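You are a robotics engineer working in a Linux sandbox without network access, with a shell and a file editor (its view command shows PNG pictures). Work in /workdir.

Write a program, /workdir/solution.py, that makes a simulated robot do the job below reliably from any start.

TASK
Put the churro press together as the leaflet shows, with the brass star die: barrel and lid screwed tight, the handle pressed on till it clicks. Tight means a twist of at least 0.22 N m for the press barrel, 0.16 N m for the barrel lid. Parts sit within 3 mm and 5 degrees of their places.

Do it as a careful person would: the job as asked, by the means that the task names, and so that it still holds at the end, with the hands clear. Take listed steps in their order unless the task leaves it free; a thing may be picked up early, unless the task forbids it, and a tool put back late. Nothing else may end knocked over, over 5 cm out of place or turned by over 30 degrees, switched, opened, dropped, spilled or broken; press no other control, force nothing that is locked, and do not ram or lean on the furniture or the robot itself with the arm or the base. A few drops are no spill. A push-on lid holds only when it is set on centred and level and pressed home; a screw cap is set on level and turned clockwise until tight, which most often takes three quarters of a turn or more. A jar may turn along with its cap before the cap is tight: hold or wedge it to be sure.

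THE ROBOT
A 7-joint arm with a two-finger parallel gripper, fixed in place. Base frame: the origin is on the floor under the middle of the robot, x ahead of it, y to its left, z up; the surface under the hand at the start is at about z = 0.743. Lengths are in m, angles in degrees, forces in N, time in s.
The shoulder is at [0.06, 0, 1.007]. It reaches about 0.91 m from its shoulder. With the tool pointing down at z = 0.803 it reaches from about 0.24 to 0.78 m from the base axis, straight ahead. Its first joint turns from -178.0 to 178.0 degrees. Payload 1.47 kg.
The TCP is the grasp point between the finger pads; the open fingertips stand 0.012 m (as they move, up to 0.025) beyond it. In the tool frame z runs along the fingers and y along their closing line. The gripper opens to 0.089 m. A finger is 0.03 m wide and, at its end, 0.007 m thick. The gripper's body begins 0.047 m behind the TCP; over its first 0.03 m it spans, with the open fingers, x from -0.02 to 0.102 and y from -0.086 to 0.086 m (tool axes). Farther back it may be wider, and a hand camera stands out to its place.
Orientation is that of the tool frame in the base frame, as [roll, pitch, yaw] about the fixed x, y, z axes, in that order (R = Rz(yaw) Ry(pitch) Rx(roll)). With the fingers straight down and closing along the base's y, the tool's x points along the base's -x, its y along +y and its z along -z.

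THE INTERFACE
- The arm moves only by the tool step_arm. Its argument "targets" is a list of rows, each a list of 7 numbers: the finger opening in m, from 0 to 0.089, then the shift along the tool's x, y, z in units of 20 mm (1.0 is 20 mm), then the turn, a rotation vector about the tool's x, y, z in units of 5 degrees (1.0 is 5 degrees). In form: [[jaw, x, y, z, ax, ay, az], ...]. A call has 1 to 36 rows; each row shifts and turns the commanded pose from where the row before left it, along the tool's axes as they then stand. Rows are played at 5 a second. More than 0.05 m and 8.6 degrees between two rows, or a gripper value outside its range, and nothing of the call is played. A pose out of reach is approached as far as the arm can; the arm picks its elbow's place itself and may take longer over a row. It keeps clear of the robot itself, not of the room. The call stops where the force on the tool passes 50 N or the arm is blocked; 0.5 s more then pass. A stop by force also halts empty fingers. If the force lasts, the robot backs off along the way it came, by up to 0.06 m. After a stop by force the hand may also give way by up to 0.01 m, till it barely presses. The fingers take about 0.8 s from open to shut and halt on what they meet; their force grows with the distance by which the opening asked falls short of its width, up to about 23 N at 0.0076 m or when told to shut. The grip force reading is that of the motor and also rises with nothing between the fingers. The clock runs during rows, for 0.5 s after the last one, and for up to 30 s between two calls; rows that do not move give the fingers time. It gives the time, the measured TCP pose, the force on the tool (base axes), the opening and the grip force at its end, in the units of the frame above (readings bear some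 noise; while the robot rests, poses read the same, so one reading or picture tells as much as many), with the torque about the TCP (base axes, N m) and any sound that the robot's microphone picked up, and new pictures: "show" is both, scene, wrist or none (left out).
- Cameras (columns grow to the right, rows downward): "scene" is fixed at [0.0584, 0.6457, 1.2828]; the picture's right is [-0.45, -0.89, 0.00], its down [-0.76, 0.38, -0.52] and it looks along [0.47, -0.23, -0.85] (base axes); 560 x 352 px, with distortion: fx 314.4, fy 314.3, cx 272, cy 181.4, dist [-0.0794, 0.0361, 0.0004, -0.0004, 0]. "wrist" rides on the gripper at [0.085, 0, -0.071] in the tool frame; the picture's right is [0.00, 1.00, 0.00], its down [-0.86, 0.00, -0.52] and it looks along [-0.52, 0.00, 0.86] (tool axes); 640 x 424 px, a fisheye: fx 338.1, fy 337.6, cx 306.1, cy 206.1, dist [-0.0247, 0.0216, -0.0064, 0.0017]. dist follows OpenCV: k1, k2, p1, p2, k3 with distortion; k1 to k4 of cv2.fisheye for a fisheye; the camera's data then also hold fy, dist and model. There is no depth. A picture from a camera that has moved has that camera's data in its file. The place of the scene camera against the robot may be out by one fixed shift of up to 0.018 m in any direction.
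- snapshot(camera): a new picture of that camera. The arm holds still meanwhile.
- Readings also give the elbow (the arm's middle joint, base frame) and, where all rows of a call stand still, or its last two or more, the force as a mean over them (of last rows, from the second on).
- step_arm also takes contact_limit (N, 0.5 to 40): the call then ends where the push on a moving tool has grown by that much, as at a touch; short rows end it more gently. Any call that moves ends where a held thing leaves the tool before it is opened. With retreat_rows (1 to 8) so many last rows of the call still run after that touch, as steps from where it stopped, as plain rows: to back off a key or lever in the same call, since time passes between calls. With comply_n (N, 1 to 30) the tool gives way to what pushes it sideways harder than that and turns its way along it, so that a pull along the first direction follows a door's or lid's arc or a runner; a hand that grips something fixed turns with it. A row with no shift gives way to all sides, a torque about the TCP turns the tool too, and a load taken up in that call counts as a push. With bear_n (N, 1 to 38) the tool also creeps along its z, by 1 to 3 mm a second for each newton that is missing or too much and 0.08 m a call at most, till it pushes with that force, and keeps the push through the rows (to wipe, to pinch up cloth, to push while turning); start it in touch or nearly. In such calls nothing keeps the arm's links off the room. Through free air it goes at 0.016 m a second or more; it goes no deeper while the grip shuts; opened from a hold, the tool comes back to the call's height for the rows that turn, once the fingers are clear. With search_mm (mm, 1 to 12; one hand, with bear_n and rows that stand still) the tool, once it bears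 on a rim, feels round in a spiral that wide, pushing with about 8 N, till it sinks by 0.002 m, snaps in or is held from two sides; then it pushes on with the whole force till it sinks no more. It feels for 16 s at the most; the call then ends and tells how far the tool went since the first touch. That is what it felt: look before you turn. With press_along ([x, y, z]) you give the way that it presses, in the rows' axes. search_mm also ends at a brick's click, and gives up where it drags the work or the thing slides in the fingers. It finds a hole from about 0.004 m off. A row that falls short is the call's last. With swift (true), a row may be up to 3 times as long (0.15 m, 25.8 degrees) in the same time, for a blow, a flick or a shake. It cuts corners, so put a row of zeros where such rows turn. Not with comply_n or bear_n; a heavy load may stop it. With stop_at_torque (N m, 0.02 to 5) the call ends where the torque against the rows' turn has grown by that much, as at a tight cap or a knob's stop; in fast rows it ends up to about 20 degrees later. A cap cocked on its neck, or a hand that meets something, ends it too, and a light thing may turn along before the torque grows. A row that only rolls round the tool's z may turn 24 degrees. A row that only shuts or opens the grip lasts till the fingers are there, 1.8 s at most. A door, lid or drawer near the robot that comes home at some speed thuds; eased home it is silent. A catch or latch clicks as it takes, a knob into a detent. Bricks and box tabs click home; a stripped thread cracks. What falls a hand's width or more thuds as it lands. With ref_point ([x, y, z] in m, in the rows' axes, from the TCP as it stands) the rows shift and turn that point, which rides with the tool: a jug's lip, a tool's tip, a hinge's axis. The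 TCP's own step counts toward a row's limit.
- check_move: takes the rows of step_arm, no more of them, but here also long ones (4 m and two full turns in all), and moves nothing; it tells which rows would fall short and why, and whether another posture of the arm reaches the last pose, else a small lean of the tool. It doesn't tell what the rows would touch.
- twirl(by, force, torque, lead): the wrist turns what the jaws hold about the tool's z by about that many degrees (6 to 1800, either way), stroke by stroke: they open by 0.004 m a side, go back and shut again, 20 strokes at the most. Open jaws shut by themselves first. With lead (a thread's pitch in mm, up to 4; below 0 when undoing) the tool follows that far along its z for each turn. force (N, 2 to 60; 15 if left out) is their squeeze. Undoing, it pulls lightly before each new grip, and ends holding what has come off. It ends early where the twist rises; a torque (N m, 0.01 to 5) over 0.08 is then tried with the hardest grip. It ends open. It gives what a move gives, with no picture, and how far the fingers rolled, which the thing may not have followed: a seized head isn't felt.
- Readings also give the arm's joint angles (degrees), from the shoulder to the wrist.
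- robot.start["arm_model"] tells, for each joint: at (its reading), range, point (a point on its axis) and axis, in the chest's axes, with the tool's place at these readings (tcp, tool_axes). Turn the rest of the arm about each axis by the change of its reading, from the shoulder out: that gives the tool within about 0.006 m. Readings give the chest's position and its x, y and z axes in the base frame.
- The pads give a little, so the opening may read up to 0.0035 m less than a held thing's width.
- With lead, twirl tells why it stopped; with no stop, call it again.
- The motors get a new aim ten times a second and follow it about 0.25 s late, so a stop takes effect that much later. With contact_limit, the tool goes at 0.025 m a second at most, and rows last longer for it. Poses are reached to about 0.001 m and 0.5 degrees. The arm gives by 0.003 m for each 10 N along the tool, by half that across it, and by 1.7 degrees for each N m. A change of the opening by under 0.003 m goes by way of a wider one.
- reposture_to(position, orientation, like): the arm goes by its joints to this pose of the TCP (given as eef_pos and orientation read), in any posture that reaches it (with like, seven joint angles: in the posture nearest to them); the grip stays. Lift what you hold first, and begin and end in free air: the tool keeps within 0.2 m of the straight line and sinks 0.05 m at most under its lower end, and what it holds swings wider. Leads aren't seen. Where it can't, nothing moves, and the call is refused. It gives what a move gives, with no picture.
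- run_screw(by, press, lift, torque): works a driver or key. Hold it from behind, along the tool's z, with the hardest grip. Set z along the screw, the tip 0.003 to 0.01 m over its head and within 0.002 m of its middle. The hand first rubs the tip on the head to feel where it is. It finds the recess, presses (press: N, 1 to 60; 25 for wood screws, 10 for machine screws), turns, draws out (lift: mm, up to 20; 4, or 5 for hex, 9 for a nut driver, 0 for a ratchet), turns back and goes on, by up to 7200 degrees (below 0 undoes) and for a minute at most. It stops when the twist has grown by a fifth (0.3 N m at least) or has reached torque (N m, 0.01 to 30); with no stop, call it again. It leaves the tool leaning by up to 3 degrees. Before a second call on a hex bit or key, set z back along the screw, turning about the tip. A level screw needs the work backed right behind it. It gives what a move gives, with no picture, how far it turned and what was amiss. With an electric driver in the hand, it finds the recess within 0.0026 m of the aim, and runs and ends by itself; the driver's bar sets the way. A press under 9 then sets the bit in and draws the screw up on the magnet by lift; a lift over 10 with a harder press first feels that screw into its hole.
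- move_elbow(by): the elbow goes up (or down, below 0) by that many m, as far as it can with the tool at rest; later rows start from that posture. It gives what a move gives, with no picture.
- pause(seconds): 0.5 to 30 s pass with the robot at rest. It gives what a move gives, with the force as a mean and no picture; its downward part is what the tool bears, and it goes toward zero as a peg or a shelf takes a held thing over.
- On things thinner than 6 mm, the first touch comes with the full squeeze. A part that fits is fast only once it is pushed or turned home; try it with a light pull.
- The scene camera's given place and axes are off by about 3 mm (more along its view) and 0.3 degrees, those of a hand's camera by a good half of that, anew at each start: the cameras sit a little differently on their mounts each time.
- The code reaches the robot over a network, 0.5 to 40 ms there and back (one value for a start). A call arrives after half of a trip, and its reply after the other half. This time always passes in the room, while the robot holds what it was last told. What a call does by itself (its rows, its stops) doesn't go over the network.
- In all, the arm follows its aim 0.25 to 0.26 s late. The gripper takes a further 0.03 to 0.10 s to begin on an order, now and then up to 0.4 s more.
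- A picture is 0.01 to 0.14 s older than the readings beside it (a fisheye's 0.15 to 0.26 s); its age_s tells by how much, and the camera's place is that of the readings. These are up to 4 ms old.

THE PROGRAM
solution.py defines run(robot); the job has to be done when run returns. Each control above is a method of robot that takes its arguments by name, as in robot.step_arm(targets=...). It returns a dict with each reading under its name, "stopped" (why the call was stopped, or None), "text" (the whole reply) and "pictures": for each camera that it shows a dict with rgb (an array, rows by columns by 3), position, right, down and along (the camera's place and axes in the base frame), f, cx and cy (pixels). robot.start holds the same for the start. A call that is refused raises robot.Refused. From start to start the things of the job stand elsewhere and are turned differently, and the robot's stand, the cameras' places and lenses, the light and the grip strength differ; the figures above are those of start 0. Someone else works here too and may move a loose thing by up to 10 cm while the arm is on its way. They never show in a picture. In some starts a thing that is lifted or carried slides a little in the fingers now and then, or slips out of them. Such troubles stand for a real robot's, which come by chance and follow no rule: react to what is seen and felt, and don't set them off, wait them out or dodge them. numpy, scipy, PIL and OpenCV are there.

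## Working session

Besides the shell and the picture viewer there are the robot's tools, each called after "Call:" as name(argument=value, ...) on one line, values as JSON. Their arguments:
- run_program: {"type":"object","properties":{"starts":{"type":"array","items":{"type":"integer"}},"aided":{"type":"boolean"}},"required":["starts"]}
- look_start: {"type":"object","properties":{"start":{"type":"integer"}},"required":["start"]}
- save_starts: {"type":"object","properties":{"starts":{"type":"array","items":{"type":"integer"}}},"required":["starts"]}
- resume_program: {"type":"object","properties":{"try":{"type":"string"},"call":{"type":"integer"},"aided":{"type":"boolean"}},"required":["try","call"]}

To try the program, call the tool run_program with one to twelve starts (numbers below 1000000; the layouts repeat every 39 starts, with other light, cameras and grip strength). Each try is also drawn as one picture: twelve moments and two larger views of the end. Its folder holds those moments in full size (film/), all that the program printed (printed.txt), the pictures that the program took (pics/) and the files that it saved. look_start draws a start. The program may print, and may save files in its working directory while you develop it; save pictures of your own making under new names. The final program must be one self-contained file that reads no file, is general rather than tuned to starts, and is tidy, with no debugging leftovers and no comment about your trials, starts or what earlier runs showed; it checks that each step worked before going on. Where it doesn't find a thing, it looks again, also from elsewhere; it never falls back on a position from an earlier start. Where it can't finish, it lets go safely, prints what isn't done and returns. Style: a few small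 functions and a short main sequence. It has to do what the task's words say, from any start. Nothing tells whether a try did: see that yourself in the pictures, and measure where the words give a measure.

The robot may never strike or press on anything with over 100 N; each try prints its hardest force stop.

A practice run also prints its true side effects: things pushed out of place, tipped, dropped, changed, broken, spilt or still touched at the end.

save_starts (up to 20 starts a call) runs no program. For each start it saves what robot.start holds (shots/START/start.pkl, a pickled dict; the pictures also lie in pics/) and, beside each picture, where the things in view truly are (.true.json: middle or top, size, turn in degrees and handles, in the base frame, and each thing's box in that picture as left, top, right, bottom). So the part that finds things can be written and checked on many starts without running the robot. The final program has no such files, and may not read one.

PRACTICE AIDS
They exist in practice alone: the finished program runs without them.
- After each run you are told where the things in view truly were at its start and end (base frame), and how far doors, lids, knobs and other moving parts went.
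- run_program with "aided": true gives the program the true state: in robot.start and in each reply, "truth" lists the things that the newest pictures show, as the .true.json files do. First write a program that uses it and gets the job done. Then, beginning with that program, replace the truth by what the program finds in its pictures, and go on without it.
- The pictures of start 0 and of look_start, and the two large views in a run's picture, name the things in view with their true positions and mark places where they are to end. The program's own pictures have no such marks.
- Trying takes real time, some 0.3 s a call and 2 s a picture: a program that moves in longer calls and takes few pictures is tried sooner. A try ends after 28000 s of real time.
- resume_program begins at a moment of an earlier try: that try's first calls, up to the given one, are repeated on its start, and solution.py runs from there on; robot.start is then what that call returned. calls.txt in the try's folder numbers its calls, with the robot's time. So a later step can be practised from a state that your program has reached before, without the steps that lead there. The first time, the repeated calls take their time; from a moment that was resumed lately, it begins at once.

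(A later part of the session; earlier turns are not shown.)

View /workdir/tmp/m0.png

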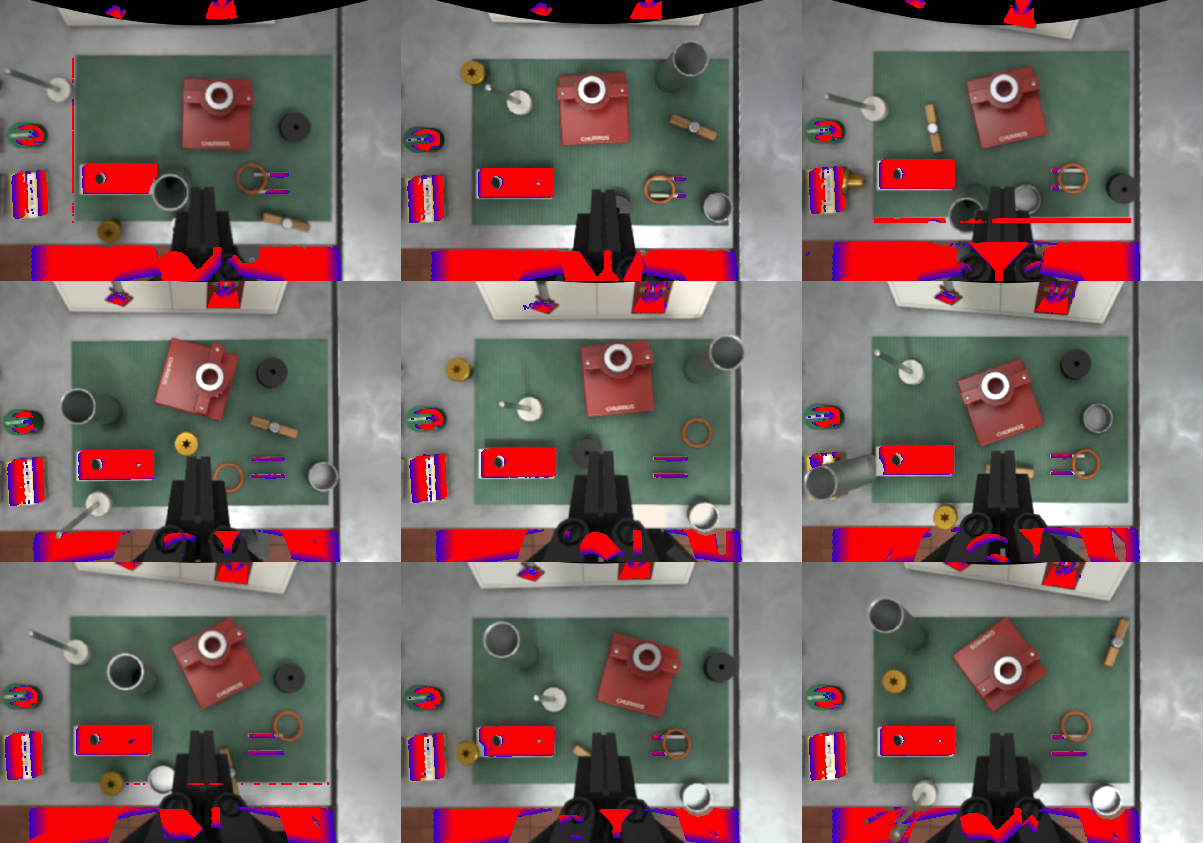

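```bash
cd /workdir && ls && ls src dev tmp && wc -l src/*.py && cat src/a1_head.py src/a2_shapes.py src/a3_parts.py
```

```text
dev
pics
runs
shots
solution.py
src
start0
tmp
dev:
base.py
collect.py
ds.py
geo.py
x1.py
x2.py

src:
a1_head.py
a2_shapes.py
a3_parts.py
b_arm.py
c_view.py
d_survey.py
e_plan.py

tmp:
cal_014_start0.pkl
cal_014_start13.pkl
cal_014_start2.pkl
cal_014_start4.pkl
cal_014_start6.pkl
cal_014_start7.pkl
cal_015_start42.pkl
cal_015_start48.pkl
cal_015_start49.pkl
cal_015_start50.pkl
cal_015_start56.pkl
cal_015_start59.pkl
cal_015_start64.pkl
cal_015_start68.pkl
cal_015_start71.pkl
cal_015_start73.pkl
cal_015_start75.pkl
cal_015_start77.pkl
l0.png
l1.png
l2.png
lay.py
m0.png
m1.png
m2.png
montage.py
o0
o1
t1.py
t10.py
t2.py
t3.py
t4.py
t5.py
t6.py
t7.py
t8.py
t9.py
tr.py
  122 src/a1_head.py
   90 src/a2_shapes.py
   79 src/a3_parts.py
   81 src/b_arm.py
  149 src/c_view.py
  114 src/d_survey.py
  125 src/e_plan.py
  760 total
"""Puts the churro press together: seal, star die, barrel, plunger, lid, handle and drip dish."""
from dataclasses import dataclass, replace

import cv2
import numpy as np
from scipy import ndimage
from scipy.spatial.transform import Rotation

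UP = np.array([0.0, 0.0, 1.0])
SHOULDER = np.array([0.06, 0.0, 1.007])
TABLE = 0.743
OPEN = 0.089


# ---------------------------------------------------------------- geometry

def unit(v):
    return v / (np.linalg.norm(v, axis=-1, keepdims=True) + 1e-12)


def level(angle):
    """Horizontal unit vector(s) at an angle (degrees) from the base's x."""
    a = np.radians(angle)
    return np.stack([np.cos(a), np.sin(a), np.zeros_like(a)], -1)


def heading(v):
    return np.degrees(np.arctan2(v[..., 1], v[..., 0]))


def wrap(angle):
    return (angle + 180) % 360 - 180


def angle_between(a, b):
    return np.degrees(np.arccos(np.clip(np.sum(a * b, -1), -1, 1)))


def turn(vector):
    """Rotation matrix of a rotation vector in degrees."""
    return Rotation.from_rotvec(vector, degrees=True).as_matrix()


def swing(a, b):
    """The shortest rotation that takes direction a to direction b."""
    return turn(unit(np.cross(a, b)) * angle_between(a, b)[..., None])


def hand_axes(yaw, along=-UP):
    """Tool axes with the camera side toward yaw, then leant so that the fingers point along."""
    return swing(-UP, along) @ turn(np.multiply.outer(yaw, UP)) @ np.diag([1.0, -1.0, -1.0])


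def hand_yaw(R):
    return heading((swing(R[:, 2], -UP) @ R)[:, 0])


def fingertip(width):
    """How far the fingertips stand beyond the TCP at an opening."""
    return np.sqrt(0.055 ** 2 - (0.035465 - (OPEN - width) / 2) ** 2) - 0.030039


@dataclass
class Pose:
    p: np.ndarray
    R: np.ndarray

    @property
    def axis(self):
        return self.R[..., 2]

    def __matmul__(self, other):
        return Pose(self.p + (self.R @ other.p[..., None])[..., 0], self.R @ other.R)

    def __getitem__(self, index):
        return Pose(self.p[index], self.R[index])

    def inverse(self):
        back = np.swapaxes(self.R, -1, -2)
        return Pose(-(back @ self.p[..., None])[..., 0], back)

    def shifted(self, by):
        return Pose(self.p + by, self.R)

    def carry(self, points):
        """Points of this frame in the base frame."""
        return points @ np.swapaxes(self.R, -1, -2) + self.p[..., None, :]

    def local(self, points):
        return (points - self.p) @ self.R


def posture(hand):
    """Wrist centre, its distance from the shoulder and the last joint's angle, elbow up."""
    z = hand.axis
    forearm = unit(hand.p - SHOULDER) * [1, 1, 0] - 0.6 * UP
    for _ in range(3):
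        offset = unit(forearm - z * np.sum(forearm * z, -1, keepdims=True))
        wrist = hand.p - 0.247 * z - 0.076 * offset
        span = np.linalg.norm(wrist - SHOULDER, axis=-1)
        bend = np.arccos(np.clip((span ** 2 + 0.351 ** 2 - 0.298 ** 2) / (2 * span * 0.351), -1, 1))
        slope = np.arcsin((wrist[..., 2] - SHOULDER[2]) / span) - bend - 0.22
        forearm = level(heading(wrist - SHOULDER)) * np.cos(slope)[..., None] + UP * np.sin(slope)[..., None]
    x = hand.R[..., 0]
    roll = np.degrees(np.arctan2(np.sum(np.cross(offset, x) * z, -1), np.sum(offset * x, -1)))
    return wrist, span, roll


def reachable(hand, reach=0.640):
    wrist, span, roll = posture(hand)
    return (span < reach) & (np.hypot(*(wrist - SHOULDER).T[:2]).T > 0.13) & (np.abs(roll) < 150)


def within_reach(hand):
    """The pose, drawn toward a comfortable distance from the robot until the arm gets there."""
    out = level(heading(hand.p - SHOULDER))
    sign = 1 if posture(hand)[1] < 0.45 else -1
    for _ in range(40):
        if reachable(hand, 0.63):
            break
        hand = hand.shifted(0.01 * sign * out)
    return hand


# ---------------------------------------------------------------- shapes

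class Solid:
    """A box, or with a bore given, a tube about z."""

    def __init__(self, low, high, bore=None):
        self.centre, self.half = np.add(high, low) / 2, np.subtract(high, low) / 2
        self.bore = bore

    def distance(self, points):
        q = np.abs(points - self.centre)
        if self.bore is None:
            q = q - self.half
        else:
            rho = np.hypot(q[..., 0], q[..., 1])
            wall = np.maximum(rho - self.half[0], self.bore - rho if self.bore else -1)
            q = np.stack([wall, q[..., 2] - self.half[2]], -1)
        return np.linalg.norm(np.maximum(q, 0), axis=-1) + np.minimum(q.max(-1), 0)

    def edges(self, eye, gap):
        """Points, about gap apart, and tangents of the rims and outlines seen from eye."""
        def line(a, b):
            count = int(np.linalg.norm(b - a) / gap) + 1
            return a + np.outer((np.arange(count) + 0.5) / count, b - a), np.tile(unit(b - a), (count, 1))

        def rim(radius, z):
            angles = np.linspace(0, 360, int(6.3 * radius / gap) + 6, endpoint=False)
            return radius * level(angles) + z * UP, level(angles + 90)

        radius, _, z = self.half
        if self.bore is None:
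            corners = np.array(np.meshgrid(*[[-1, 1]] * 3)).reshape(3, -1).T
            found = [line(a * self.half, b * self.half) for a in corners for b in corners
                     if (a != b).sum() == 1 and a.sum() < b.sum()]
        else:
            toward = eye - self.centre
            spread = np.degrees(np.arccos(min(1.0, radius / (np.hypot(*toward[:2]) + 1e-9))))
            sides = radius * level(heading(toward) + np.array([-spread, spread]))
            found = [rim(r, h) for r in (radius, self.bore) if r for h in (-z, z)]
            found += [line(side - z * UP, side + z * UP) for side in sides if spread]
        return np.vstack([f[0] for f in found]) + self.centre, np.vstack([f[1] for f in found])


def tube(radius, low, high, bore=0.0, x=0.0, y=0.0):
    return Solid((x - radius, y - radius, low), (x + radius, y + radius, high), bore)


def distance(solids, points):
    return np.min([solid.distance(points) for solid in solids], 0)


def outline(solids, eye, gap, hidden=lambda points: 1.0):
    """The edges of a body that neither it nor others (hidden: distance to them) cover."""
    points, tangents = (np.vstack(v) for v in zip(*(solid.edges(eye, gap) for solid in solids)))
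    rays = points[:, None] + unit(eye - points)[:, None] * np.geomspace(0.0004, 0.16, 60)[:, None]
    seen = distance(solids, rays).min(1) > -0.0001
    seen &= np.broadcast_to(hidden(rays[:, 15:]), rays[:, 15:, 0].shape).min(1) > 0
    return points[seen], tangents[seen]


def nearest(things, points):
    """Distance of points from the nearest of the things, each a part with its pose."""
    gaps = np.ones(points.shape[:-1])
    for part, pose in things:
        local = pose.local(points)
        near = (np.abs(local[..., :2]).max(-1) < 0.14) & (local[..., 2] < part.height + 0.04)
        gaps[near] = np.minimum(gaps[near], distance(part.solids, local[near]))
    return gaps


def fingers(width, slack=0.0):
    """The fingers and their links in the tool frame, tips first; slack: how much wider each may open."""
    y, z, out = width / 2, fingertip(width), width / 2 + slack
    boxes = [(0.015, y, out + 0.007, z - 0.02, z), (0.015, y, out + 0.013, z - 0.045, z - 0.018),
             (0.016, y, out + 0.026, z - 0.07, z - 0.045), (0.018, y / 2, out * 0.6 + 0.058, -0.08, z - 0.068)]
    return [Solid((-x, min(side * a, side * b), low), (x, max(side * a, side * b), high))
            for x, a, b, low, high in boxes for side in (-1, 1)]


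HAND_BODY = [Solid((-0.026, -0.05, -0.09), (0.026, 0.05, -0.05)),
             Solid((-0.038, -0.05, -0.15), (0.038, 0.05, -0.09)),
             Solid((-0.054, -0.018, -0.12), (-0.038, 0.018, -0.075)),
             Solid((0.07, -0.022, -0.105), (0.106, 0.022, -0.056)),
             tube(0.046, -0.2, -0.15), tube(0.046, -0.28, -0.24)]


def wire(solids, gap):
    return np.vstack([solid.edges(solid.centre, gap)[0] for solid in solids])


# ---------------------------------------------------------------- the parts

# Colours as ranges of log(red / green), log(green / blue) and brightness, with the mat as reference.
MAT_RGB = np.array([75.0, 98.0, 83.5])
GREEN = (-0.36, -0.12), (0.07, 0.24), (15, 170)
STEEL = (-0.09, 0.08), (-0.07, 0.07), (78, 400)
WHITE = (-0.04, 0.07), (0.02, 0.11), (85, 400)
BLACK = (-0.07, 0.08), (-0.07, 0.07), (15, 100)
WOOD = (0.14, 0.38), (0.22, 0.52), (45, 220)
RED = (0.15, 1.4), (-0.1, 0.2), (25, 220)
ORANGE = (0.36, 1.1), (0.26, 1.1), (40, 220)
BRASS = (0.0, 0.8), (0.5, 2.0), (25, 300)


def ring(radius, z, count=12):
    return radius * level(np.arange(count) * 360 / count) + z * UP


@dataclass(eq=False)
class Part:
    """A part in its own frame: origin in the middle of its underside, z up its axis."""
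    name: str
    solids: list
    colour: tuple
    spots: np.ndarray               # where that colour shows from above
    rests: tuple = ((0, 0.0),)      # ways to lie: tilt, and height of the origin over the mat
    period: float = 0               # turn about z that brings it back onto itself; 0 if round
    width: float = 0.0              # between the fingers
    grip: float = 0.0               # height on the axis where the fingers hold it
    depth: float = 0.0              # how far the fingertips go past that height
    mouth: float = 0.0              # height of the origin over the mat where it first meets the press
    seat: float = 0.0               # that height in the finished press
    give: float = 0.002             # how far over its seat it may be let go
    torque: float = 0.0             # for a thread: the twist that it is tightened to

    @property
    def height(self):
        return max(solid.centre[2] + solid.half[2] for solid in self.solids)

    @property
    def landing(self):
        """Height of the origin once it is put on, before any screwing."""
        return self.seat + (THREAD_LENGTH if self.torque else 0.0)


THREAD_LENGTH, THREAD_PITCH = 0.006, 0.003

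# The stand's frame: origin on the mat under the neck, x along the bridge, -y toward the front.
PLATE_TOP = 0.010
NECK = Part('neck', [tube(0.024, 0.054, 0.066, bore=0.0147), tube(0.0147, 0.054, 0.0643, bore=0.0137)],
            RED, ring(0.04, PLATE_TOP), width=0.048, grip=0.06, depth=0.005)
STAND = Part('stand', NECK.solids + [
    Solid((-0.068, -0.095, 0.002), (0.068, 0.045, PLATE_TOP)),
    Solid((-0.064, -0.0116, 0.048), (0.064, 0.0116, 0.0535)), tube(0.034, 0.049, 0.0537, bore=0.0137),
    *(tube(0.0068, PLATE_TOP, 0.048, x=x) for x in (-0.055, 0.055)),
    *(tube(0.0039, 0.0535, 0.0545, x=x) for x in (-0.055, 0.055))],
    RED, ring(0.06, PLATE_TOP, 24) - [0, 0.025, 0], period=360)

SEAL = Part('seal', [tube(0.0295, 0.0008, 0.0039, bore=0.0248)], ORANGE, ring(0.0272, 0.003),
            rests=((0, 0.0), (0, 0.004), (0, 0.008)),
            width=0.059, grip=0.002, depth=0.0015, mouth=0.066, seat=0.054, give=0.003)
DIE = Part('star die', [tube(0.0125, 0.001, 0.024), tube(0.0228, 0.0245, 0.031)], BRASS,
           np.vstack([ring(0.016, 0.029, 8), ring(0.005, 0.012, 4)]), rests=((0, 0.0), (66, 0.009)),
           width=0.046, grip=0.028, depth=0.006, mouth=0.066, seat=0.042, give=0.012)
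BARREL = Part('barrel', [tube(0.028, 0.0005, 0.1096, bore=0.0245)], STEEL, ring(0.0262, 0.1096),
              width=0.056, grip=0.097, depth=0.015, mouth=0.074, seat=0.058, torque=0.33)
PLUNGER = Part('plunger', [tube(0.024, 0.002, 0.015), tube(0.0049, 0.015, 0.1305)], WHITE, ring(0.016, 0.015),
               width=0.010, grip=0.122, depth=0.012, mouth=0.168, seat=0.074, give=0.008)
LID = Part('lid', [tube(0.024, 0.001, 0.01), tube(0.0287, 0.01, 0.0232, bore=0.0051)], BLACK, ring(0.018, 0.023),
           width=0.058, grip=0.0165, depth=0.0065, mouth=0.206, seat=0.1605, torque=0.24)
HANDLE = Part('handle', [tube(0.0098, 0, 0.0207), Solid((-0.0475, -0.0086, 0.002), (0.0475, 0.0086, 0.0167))],
              WOOD, np.array([(x, 0, 0.014) for x in (-0.04, -0.03, -0.02, 0.02, 0.03, 0.04)]), period=180,
              width=0.022, grip=0.0105, depth=0.0075, mouth=0.206, seat=0.1945)
DISH = Part('drip dish', [tube(0.029, 0, 0.017, bore=0.026), tube(0.026, 0, 0.0035)], STEEL,
            np.vstack([ring(0.0275, 0.017), ring(0.01, 0.004)]),
            width=0.058, grip=0.0095, depth=0.0055, mouth=PLATE_TOP, seat=PLATE_TOP, give=0.003)
PARTS = [SEAL, DIE, BARREL, PLUNGER, LID, HANDLE, DISH]
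```

```bash
cd /workdir && cat src/b_arm.py src/c_view.py
```

```text
# ---------------------------------------------------------------- arm

class Arm:
    """Moves the hand to poses in the base frame and keeps the newest readings."""

    def __init__(self, robot):
        self.robot = robot
        self.jaw = OPEN
        self.read(robot.start)
        picture = robot.start['pictures']['wrist']
        self.mount = self.pose.inverse() @ camera_pose(picture)

    def read(self, reply):
        self.reply = reply
        R = Rotation.from_euler('xyz', reply['orientation'], degrees=True).as_matrix()
        self.pose = self.aim = Pose(np.array(reply['eef_pos'], float), R)
        self.width = reply['width']
        self.roll = reply['joint angles'][6]
        self.stopped = reply['stopped']
        return not self.stopped

    def rows(self, goals, step, twist):
        """Rows through the goals; the hand turns the way that keeps its last joint in range."""
        rows, last = [], self.aim
        free_yaw = heading(last.p - SHOULDER) - self.roll
        yaw = free_yaw + wrap(hand_yaw(last.R) - free_yaw)
        for goal in goals:
            first, first_yaw = last, yaw
            free_yaw = heading(goal.p - SHOULDER) - posture(goal)[2]
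            yaw += wrap(hand_yaw(goal.R) - yaw)
            if abs(yaw - free_yaw) > 180 and abs(yaw - first_yaw) > 20:
                yaw = free_yaw + wrap(yaw - free_yaw)
            angle = 1.1 * np.hypot(yaw - first_yaw, angle_between(first.axis, goal.axis))
            count = int(max(np.linalg.norm(goal.p - first.p) / step, angle / twist)) + 1
            for t in np.arange(1, count + 1) / count:
                R = hand_axes(first_yaw + t * (yaw - first_yaw), unit(first.axis + t * (goal.axis - first.axis)))
                now = Pose(first.p + t * (goal.p - first.p), R)
                change = last.inverse() @ now
                spin = Rotation.from_matrix(change.R).as_rotvec(degrees=True)
                rows.append([float(v) for v in (self.jaw, *change.p / 0.02, *spin / 5)])
                last = now
        return rows

    def move(self, *goals, step=0.04, twist=8.0, **options):
        """True if the hand got to the last goal without a stop."""
        rows = self.rows(goals, step, twist)
        for first in range(0, len(rows), 36):
            if not self.read(self.robot.step_arm(targets=rows[first:first + 36], **options)):
                return False
        self.aim = goals[-1]
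        return True

    def settle(self, goal, tolerance=0.0004):
        """Moves to a near goal and trims away what the joints' friction leaves."""
        if not self.move(goal, step=0.02, twist=5):
            return False
        for _ in range(6):
            error = goal.p - self.pose.p
            if np.linalg.norm(error * [1, 1, 0.5]) < tolerance:
                break
            if not self.move(self.aim.shifted(0.6 * error)):
                return False
        return True

    def still(self, count=1, **options):
        aim = self.aim
        done = self.read(self.robot.step_arm(targets=[[self.jaw] + [0.0] * 6] * count, **options))
        if done and not options:
            self.aim = aim
        return done

    def grip(self, width):
        self.jaw = float(min(width, OPEN))
        return self.still()

    def look(self):
        self.still()
        picture = self.robot.snapshot(camera='wrist')['pictures']['wrist']
        return View(picture, self.pose, self.mount, self.width)


# ---------------------------------------------------------------- pictures

def camera_pose(picture):
    axes = np.array([picture['right'], picture['down'], picture['along']], float).T
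    return Pose(np.array(picture['position'], float), Rotation.from_matrix(axes).as_matrix())


def project(picture, points):
    """Pixels of points given in the camera's frame."""
    x, y, z = np.moveaxis(points, -1, 0)
    k, off_axis = picture['dist'], np.hypot(x, y) + 1e-12
    if picture['model'] == 'fisheye':
        t = np.arctan2(off_axis, z)
        scale = t * np.polyval([k[3], k[2], k[1], k[0], 1], np.minimum(t * t, 1.7)) / off_axis
    else:
        z = np.maximum(z, 1e-3)
        scale = np.polyval([k[1], k[0], 1], np.minimum(off_axis / z, 1.5) ** 2) / z
    return np.stack([picture['f'] * x * scale + picture['cx'], picture['fy'] * y * scale + picture['cy']], -1)


def sample(image, pixels):
    pixels = pixels.astype(np.float32)
    return cv2.remap(image, pixels[..., 0], pixels[..., 1], cv2.INTER_LINEAR)


def has_colour(rgb, colour):
    r, g, b = np.moveaxis(rgb + 6, -1, 0)
    values = np.log(r / g), np.log(g / b), rgb.mean(-1)
    return np.all([(low < v) & (v < high) for v, (low, high) in zip(values, colour)], 0)


class View:
    """A picture of the hand's camera, with the hand's pose at that moment."""

    def __init__(self, picture, hand, mount, width, gain):
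        self.picture, self.hand, self.mount = picture, hand, mount
        self.rgb = cv2.GaussianBlur((picture['rgb'] * gain).astype(np.float32), (0, 0), 0.7)
        dx, dy = (cv2.Sobel(self.rgb, -1, *order, scale=1 / 8) for order in ((1, 0), (0, 1)))
        dim = (self.rgb.mean(-1) + 40) / 140
        self.tensor = np.dstack([(dx * dx).sum(-1), (dx * dy).sum(-1), (dy * dy).sum(-1)]) / dim[..., None]
        self.free = np.zeros(dim.shape, np.float32)
        self.free[3:-48, 3:-3] = 1
        self.free[self.covered(fingers(width), hand, 4)] = 0

    @property
    def camera(self):
        return self.hand @ self.mount

    def pixels(self, points):
        return project(self.picture, self.camera.local(points))

    def covered(self, solids, pose, border):
        """The pixels that the solids cover, with a border of so many more."""
        mask = np.zeros(self.rgb.shape[:2], np.uint8)
        for solid in solids:
            hull = cv2.convexHull(self.pixels(pose.carry(wire([solid], 0.006))).round().astype(np.int32))
            cv2.fillConvexPoly(mask, hull, 1)
            cv2.polylines(mask, [hull], True, 1, 2 * border)
        return mask > 0

    def edge_strength(self, pixels, normals):
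        """Contrast across the normals; none where the picture changes along them or the hand is in the way."""
        xx, xy, yy = np.moveaxis(sample(self.tensor, pixels), -1, 0)
        across = xx * normals[..., 0] ** 2 + 2 * xy * normals[..., 0] * normals[..., 1] + yy * normals[..., 1] ** 2
        return np.sqrt(np.maximum(across - 3 * (xx + yy - across), 0)) * (sample(self.free, pixels) > 0.9)


def colour_share(views, part, poses):
    """For each pose: the share of the part's spots that show its colour."""
    hits = seen = 0
    for view in views:
        pixels = view.pixels(poses.carry(part.spots).reshape(-1, len(part.spots), 3))
        free = sample(view.free, pixels) > 0.9
        hits, seen = hits + (free & has_colour(sample(view.rgb, pixels), part.colour)).sum(1), seen + free.sum(1)
    return hits / np.maximum(seen, 3)


def colour_fit(views, part, pose):
    """How well the part's colour shows on it and ends at its outline."""
    share = colour_share(views, part, pose)[0]
    if part.colour is STEEL:
        return share
    around = [v.rgb[v.covered(part.solids, pose, 7) & ~v.covered(part.solids, pose, 3) & (v.free > 0)] for v in views]
    return share * (1 - has_colour(np.vstack(around + [MAT_RGB]), part.colour).mean())


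def edge_matches(view, solids, pose, spread, others):
    """For the body's outline in a view: how each point moves across its edge with the body's pose
    and with the camera's mount, and the offsets and weights of the picture's edges near it."""
    eye = view.camera.p
    middle = pose.p + pose.axis * np.mean([solid.centre[2] for solid in solids])
    gap = max(0.0025, np.linalg.norm(eye - middle) / 70)
    points, tangents = outline(solids, pose.local(eye), gap, lambda rays: nearest(others, pose.carry(rays)))
    points, tangents = pose.carry(points), tangents @ pose.R.T
    pixels = view.pixels(points)
    free = sample(view.free, pixels[None])[0] > 0.9
    if free.sum() < 5:
        return np.zeros((0, 12)), np.zeros((0, 6)), np.zeros((0, 6))
    points, tangents, pixels = points[free], tangents[free], pixels[free]
    normals = unit(view.pixels(points + 1e-5 * tangents) - pixels)[:, ::-1] * [1, -1]
    slope = np.stack([((view.pixels(points + d) - pixels) * normals).sum(-1) for d in 1e-5 * np.eye(3)], -1) / 1e-5
    by_body = [slope, np.radians(np.cross(points - middle, slope))]
    by_mount = [-slope @ view.hand.R, -np.radians(np.cross(points - eye, slope)) @ view.hand.R]
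    jacobian = np.hstack(by_body + by_mount)
    span = np.clip(2.5 * np.linalg.norm(jacobian * spread, axis=1).max(), 4, 45)
    steps = np.arange(-span, span, 0.5)
    strength = view.edge_strength(pixels[:, None] + steps[:, None] * normals[:, None], normals[:, None])
    before, peak, after = strength[:, :-2], strength[:, 1:-1], strength[:, 2:]
    weight = np.where((peak > before) & (peak >= after) & (before * after > 0), peak ** 2 / (peak ** 2 + 5 ** 2), 0)
    offset = steps[1:-1] + 0.25 * (before - after) / np.minimum(before - 2 * peak + after, -1e-6)
    best = np.argsort(-weight, 1)[:, :6]
    return jacobian, np.take_along_axis(offset, best, 1), np.take_along_axis(weight, best, 1)


def align(jacobian, offsets, weights, prior, spread, tries):
    """The change that lays most outline points on edges, sought from several first guesses."""
    change = np.random.default_rng(0).normal(size=(tries, 12)) * spread * (np.arange(tries) > 0)[:, None]
    stiffness = np.diag(1 / np.maximum(prior[1], 1e-7) ** 2)
    for blur in (4, 3, 2, 2, 1.4, 1.4, 1, 1, 0.7, 0.7) if tries > 1 else (1, 0.7, 0.7, 0.7):
        miss = offsets - (change @ jacobian.T)[..., None]
        fit = weights * np.exp(-0.5 * (miss / blur) ** 2)
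        pick = fit.argmax(-1)[..., None]
        fit, miss = np.take_along_axis(fit, pick, -1)[..., 0], np.take_along_axis(miss, pick, -1)[..., 0]
        weighted = (fit[..., None] * jacobian).transpose(0, 2, 1) / (2 * blur) ** 2
        pull = weighted @ miss[..., None] - stiffness @ (prior[0] + change)[..., None]
        change = change + np.linalg.solve(weighted @ jacobian + stiffness, pull)[..., 0]
    score = fit.sum(1) - 2 * ((prior[0] + change) ** 2 @ np.diag(stiffness))
    return change[score.argmax()], fit[score.argmax()].mean()


def fit_pose(views, solids, pose, spread, others=(), mount_spread=(0,) * 6, tries=48):
    """Fits a body's outline to the views. spread: how far its place (m) and turn (degrees) may be off
    along each base axis; others: things that may hide it. With mount_spread the camera's mount is
    corrected too. Gives the pose and the share of the outline that lies on edges."""
    spread, moved, quality = np.array([*spread, *mount_spread], float), np.zeros(12), 0.0
    for scale, count in ((1, tries), (0.3, tries // 4), (0.05, 1)):
        found = [edge_matches(view, solids, pose, scale * spread, others) for view in views]
        jacobian, offsets, weights = (np.vstack(v) for v in zip(*found))
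        if len(jacobian) < 12:
            return pose, 0.0
        change, quality = align(jacobian, offsets, weights, (moved, spread), scale * spread, max(count, 1))
        moved += change
        arm = pose.axis * np.mean([solid.centre[2] for solid in solids])
        pose = Pose(pose.p + arm + change[:3] - turn(change[3:6]) @ arm, turn(change[3:6]) @ pose.R)
        mount = views[0].mount
        mount.p, mount.R = mount.p + change[6:9], turn(change[9:]) @ mount.R
    return pose, quality
```

```bash
cd /workdir && cat src/d_survey.py src/e_plan.py
```

```text
# ---------------------------------------------------------------- finding things

MAT_HALF = 0.168, 0.26


def grid(half, cell):
    x, y = (np.arange(-round(h / cell), round(h / cell) + 1) * cell for h in half)
    return np.dstack([*np.meshgrid(x, y), np.zeros((len(y), len(x)))])


def find_mat(pictures):
    """The mat's pose (x away from the robot) and the gains that give it its usual colour, or None."""
    points = grid((0.9, 1.0), 0.005) + TABLE * UP
    colours = np.array([sample(p['rgb'], project(p, camera_pose(p).local(points))) for p in pictures], float)
    r, g, b = np.moveaxis(colours, -1, 0)
    green = (g > 1.12 * r) & (g > 1.05 * b) & (g > 30)
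    labels, count = ndimage.label(ndimage.binary_opening(green.any(0), iterations=2))
    mat = labels == 1 + np.argmax(np.bincount(labels.ravel(), minlength=2)[1:])
    if mat.sum() < 2000:
        return None
    (x, y), size, angle = cv2.minAreaRect(points[mat][:, :2].astype(np.float32))
    centre, yaw = np.array([x, y, TABLE]), angle + 90.0 * (size[0] > size[1])
    yaw += 180 * (level(yaw) @ (centre - SHOULDER) < 0)
    return Pose(centre, turn(yaw * UP)), MAT_RGB / np.median(colours[green & mat], 0)


class Survey:
    """Several views from above, laid over each other in level layers over the mat."""
    CELL, STEP, HALF = 0.002, 0.004, (0.28, 0.40)

    def __init__(self, views, mat):
        self.views, self.mat, self.layers = views, mat, {}
        self.points = grid(self.HALF, self.CELL)

    def flatten(self, view, z, *images):
        """Images of a view, laid on the level plane z over the mat."""
        coarse = view.pixels(self.mat.carry(self.points[::10, ::10] + z * UP))
        rows, columns = np.indices(self.points.shape[:2]) / 10
        pixels = sample(coarse.astype(np.float32), np.dstack([columns, rows]))
        return [sample(image, pixels) for image in images]

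    def edges(self, index):
        """Edge directions (as doubled angles) on which the views agree in one layer."""
        if index not in self.layers:
            total = count = 0
            for view in self.views:
                rgb, free = self.flatten(view, index * self.STEP, view.rgb, view.free)
                dx, dy = (cv2.Sobel(rgb, -1, *order, scale=1 / 8) for order in ((1, 0), (0, 1)))
                xx, xy, yy = (cv2.transform(v, np.ones((1, 3))) for v in (dx * dx, dx * dy, dy * dy))
                total, count = total + free * (xx - yy + 2j * xy) / (xx + yy + 8 ** 2), count + free
            self.layers[index] = (total / np.maximum(count, 2)).astype(np.complex64)
        return self.layers[index]

    def match(self, part, rest):
        """How well the part, lying as rest, fits the edges at each place on the mat."""
        points, tangents = outline(part.solids, rest.local(100 * UP), 0.006)
        points, tangents = rest.carry(points), tangents @ rest.R.T
        score = np.zeros(self.points.shape[:2], np.float32)
        for point, tangent in zip(points, tangents):
            layer = self.edges(round(point[2] / self.STEP))
            agree = (layer * np.complex64(-(tangent[0] - 1j * tangent[1]) ** 2)).real
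            score += np.roll(agree, -np.round(point[1::-1] / self.CELL).astype(int), (0, 1))
        return score / len(points)

    def candidates(self, part, rests):
        found = []
        for tilt, height in rests:
            for yaw in np.arange(0, 360 if tilt % 180 else part.period, 12) if tilt % 180 or part.period else [0]:
                rest = Pose(height * UP, turn(yaw * UP) @ turn([0, tilt, 0]))
                score = self.match(part, rest)
                peaks = np.flatnonzero(score == cv2.dilate(score, np.ones((9, 9))))
                peaks = peaks[np.argsort(-score.flat[peaks])[:25]]
                poses = self.mat @ rest.shifted(self.points.reshape(-1, 3)[peaks])
                shares = colour_share(self.views, part, poses)
                found += [(s, Pose(p, poses.R)) for s, p in zip(score.flat[peaks] * shares, poses.p)]
        return [pose for _, pose in sorted(found, key=lambda f: -f[0])]

    def find(self, part, rests=None):
        """The part's likeliest pose and how well it fits."""
        tried, best = [], (None, 0.0)
        for guess in self.candidates(part, rests or part.rests)[:30]:
            if len(tried) < 5 and best[1] < 0.45 and all(np.linalg.norm(guess.p - p) > 0.008 for p in tried):
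                tried.append(guess.p)
                spin = 5 if part.period or guess.axis[2] < 0.9 else 0
                pose, quality = fit_pose(self.views, part.solids, guess, (0.002, 0.002, 0.0015, 5, 5, spin), tries=24)
                best = max(best, (pose, quality * colour_fit(self.views, part, pose)), key=lambda f: f[1])
        return best

    def find_stand(self):
        neck = self.candidates(NECK, NECK.rests)[0]
        poses = Pose(neck.p, turn(np.outer(np.arange(0, 360, 3), UP)))
        shares = ndimage.uniform_filter1d(colour_share(self.views, STAND, poses), 9, mode='wrap')
        guess = Pose(neck.p, poses.R[shares.argmax()])
        pose, quality = fit_pose(self.views, STAND.solids, guess, (0.003, 0.003, 0, 0, 0, 6))
        return pose, quality * colour_fit(self.views, STAND, pose)

    def clutter(self, things):
        """Distances from whatever else lies low on the table, in layers over the mat."""
        floor, taken = [], []
        for view in self.views:
            known = np.any([view.covered(part.solids, pose, 3) for part, pose in things], 0)
            grey = has_colour(view.rgb, (*STEEL[:2], (25, 400)))
            green = has_colour(view.rgb, GREEN)
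            floor.append(np.dstack([green, grey, ~known]).astype(np.float32) * view.free[..., None])
        off_mat = (np.abs(self.points[..., :2]) > np.array(MAT_HALF) - 0.004).any(-1)
        for index in range(1, 10):
            seen = np.array([self.flatten(v, index * self.STEP, f)[0] > 0.5 for v, f in zip(self.views, floor)])
            bare = seen[..., 0] | seen[..., 1] & off_mat
            filled = ((seen[..., 2] & ~bare).sum(0) >= 2) & ~bare.any(0)
            taken.append(ndimage.binary_opening(filled, np.ones((2, 2))))
        taken = np.logical_and.accumulate(taken[:1] + taken)
        return ndimage.distance_transform_edt(~taken, (self.STEP, self.CELL, self.CELL))


# ---------------------------------------------------------------- planning

SLACK = 0.006           # gap between each open finger and the part
DISH_DROP = 0.078       # how far in front of the neck the dish is set down
YAWS = np.arange(0, 360, 10.0)


def backed(hand, by):
    return hand.shifted(-by * hand.axis)


def hold(part, yaws, pitch=0.0, shift=0.0, depth=1.0):
    """Hand poses in the part's frame: turned by yaws, pitched about the closing line, slid along the pads."""
    R = turn(np.multiply.outer(yaws, UP)) @ turn([0, pitch, 0]) @ np.diag([1.0, -1.0, -1.0])
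    return Pose(part.grip * UP + R @ [shift, 0, depth * part.depth - fingertip(part.width)], R)


def holds(part):
    """Ways to hold the part with their costs, the plainest first."""
    ways = [(0.12 * abs(pitch) + 300 * abs(shift) + 6 * (1 - depth), pitch, shift, depth)
            for pitch in (0, *(s * p for p in (7, 14, 21, 28, 35, 42, 50, 58, 66) for s in (1, -1)))
            for shift in (0, -0.008, 0.008) for depth in ((1, 0.6) if part.depth > 0.004 else (1,))]
    yaws = np.array([0.0, 180.0]) if part.period else YAWS
    return [(cost, hold(part, yaws, *way)) for cost, *way in sorted(ways)]


class Bench:
    """What is known of the table: where the things are, and how near the hand comes to them."""

    def __init__(self, mat):
        self.mat, self.stand, self.clutter = mat, None, None
        self.loose, self.fitted = {}, []

    def seat(self, part, height=None):
        return self.stand.shifted((part.seat if height is None else height) * UP)

    def press(self):
        return [(STAND, self.stand)] + [(part, self.seat(part)) for part in self.fitted]

    def things(self, but=None):
        return [thing for thing in self.press() + list(self.loose.items()) if thing[0] is not but]

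    def shortfall(self, points, margins, but):
        """For each row of points: by how many mm they come too near to things; going into them counts more."""
        local = self.mat.local(points)
        x, z = local[..., 0], local[..., 2]
        leaflet = np.maximum((MAT_HALF[0] + 0.025 - x) * 0.81 + z * 0.59, z - 0.265)
        cells = np.round([z / Survey.STEP, *((local[..., k] + Survey.HALF[k]) / Survey.CELL for k in (1, 0))])
        inside = [np.clip(c, 0, n - 1).astype(int) for c, n in zip(cells, self.clutter.shape)]
        clutter = self.clutter[tuple(inside)] + np.maximum(cells[0] - inside[0], 0) * Survey.STEP
        total = 0
        for weight, gap, margin in ((1, nearest(self.things(but), points), margins), (0.5, leaflet, margins),
                                    (1, clutter, margins), (1, z + 0.0005, margins - 0.004)):
            short = np.maximum(margin - gap, 0) + 3 * np.maximum(np.minimum(margin, 0.001) - gap, 0)
            total = total + 1000 * weight * (short.max(-1) + 5 * short.mean(-1))
        return total

    def crowding(self, hands, width, but=None, slack=SLACK, load=()):
        """Cost of each hand pose: infinite out of reach, else by nearness to things. load: points carried."""
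        links = fingers(width, slack)
        groups = [(wire(links[:2], 0.011), 0.004), (wire(links[2:], 0.02), 0.007), (wire(HAND_BODY, 0.03), 0.014),
                  (np.reshape(load, (-1, 3)), 0.008)]
        margins = np.concatenate([np.full(len(points), margin) for points, margin in groups])
        costs, good = np.full(len(hands.p), np.inf), reachable(hands)
        if good.any():
            hands = hands[good]
            wrists = posture(hands)[0][:, None] + np.vstack([ring(0.05, -0.045, 8), -0.07 * UP])
            points = np.hstack([hands.carry(np.vstack([g[0] for g in groups])), wrists])
            costs[good] = self.shortfall(points, np.append(margins, [0.02] * 9), but)
        return costs

    def placings(self, part, grip):
        """Poses for the part on the press, at its landing height, and their costs with this grip."""
        yaws = np.array([0.0, 180.0]) if part.period else YAWS
        ahead = DISH_DROP if part is DISH else 0.0
        poses = self.stand @ Pose(np.tile([0, -ahead, part.landing], (len(yaws), 1)), turn(np.outer(yaws, UP)))
        return poses, sum(self.crowding((poses @ grip).shifted(rise * UP), part.width, part)
                          for rise in (part.give, part.mouth - part.landing + 0.008))

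    def plan_grasp(self, part, hand, failed):
        """The grip (hand in the part's frame) that best suits both picking and placing, or None."""
        best, best_cost = None, np.inf
        for cost, grips in holds(part):
            if cost >= best_cost:
                break
            hands = self.loose[part] @ grips
            cost = cost + self.crowding(hands, part.width, part)
            if cost.min() >= best_cost:
                continue
            cost += self.placings(part, grips[0])[1].min() + 0.004 * angle_between(hands.R[..., 0], hand.R[:, 0])
            cost += 0.5 * self.crowding(backed(hands, 0.035), part.width, part)
            cost += 0.5 * self.crowding(hands.shifted(0.02 * UP), part.width, part)
            for bad in failed:
                cost += 25 * (np.abs(hands.R[..., 1] @ bad.R[:, 1]) > 0.93) * (hands.axis @ bad.axis > 0.97)
            if cost.min() < best_cost:
                best, best_cost = grips[cost.argmin()], cost.min()
        note('plan', part.name, round(best_cost, 1), best and round(float(angle_between(best.axis, -UP))))
        return best

    def plan_push(self, start):
        """Poses of the shut hand before and after it pushes the dish from start to its place, or None."""
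        tips, way = wire(fingers(0.0)[:2], 0.004), unit((self.stand.p - start) * [1, 1, 0])
        best, best_cost = None, np.inf
        for lean in range(14, 66, 6):
            if 0.1 * lean >= best_cost:
                break
            sides, yaws = (v.ravel() for v in np.meshgrid(np.arange(-105, 106, 15), np.arange(0, 360, 15)))
            along = level(heading(way) + sides) * np.sin(np.radians(lean)) - UP * np.cos(np.radians(lean))
            R = hand_axes(heading(way) + yaws, along)
            points = Pose(np.zeros(3), R).carry(tips)
            low = points[..., 2].min(1)
            lead = np.where(points[..., 2] < low[:, None] + 0.012, points @ way, -1)
            weights = np.exp((lead - lead.max(1, keepdims=True)) / 0.0005)
            touch = (points * weights[..., None]).sum(1) / weights.sum(1)[:, None]
            touch[:, 2] = low
            ends = Pose(self.seat(DISH).p - DISH.width / 2 * way + 0.0045 * UP - touch, R)
            starts = ends.shifted((start - self.stand.p) * [1, 1, 0] - 0.008 * way)
            cost = 0.1 * lean + 0.01 * np.abs(sides) + self.crowding(ends, 0.0, DISH, 0.0)
            cost[cost < best_cost] += self.crowding(starts[cost < best_cost], 0.0, DISH, 0.0)
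            if cost.min() < best_cost:
                best, best_cost = (starts[cost.argmin()], ends[cost.argmin()]), cost.min()
        note('push', round(best_cost, 1), best and round(float(angle_between(best[0].axis, -UP))))
        return best
```

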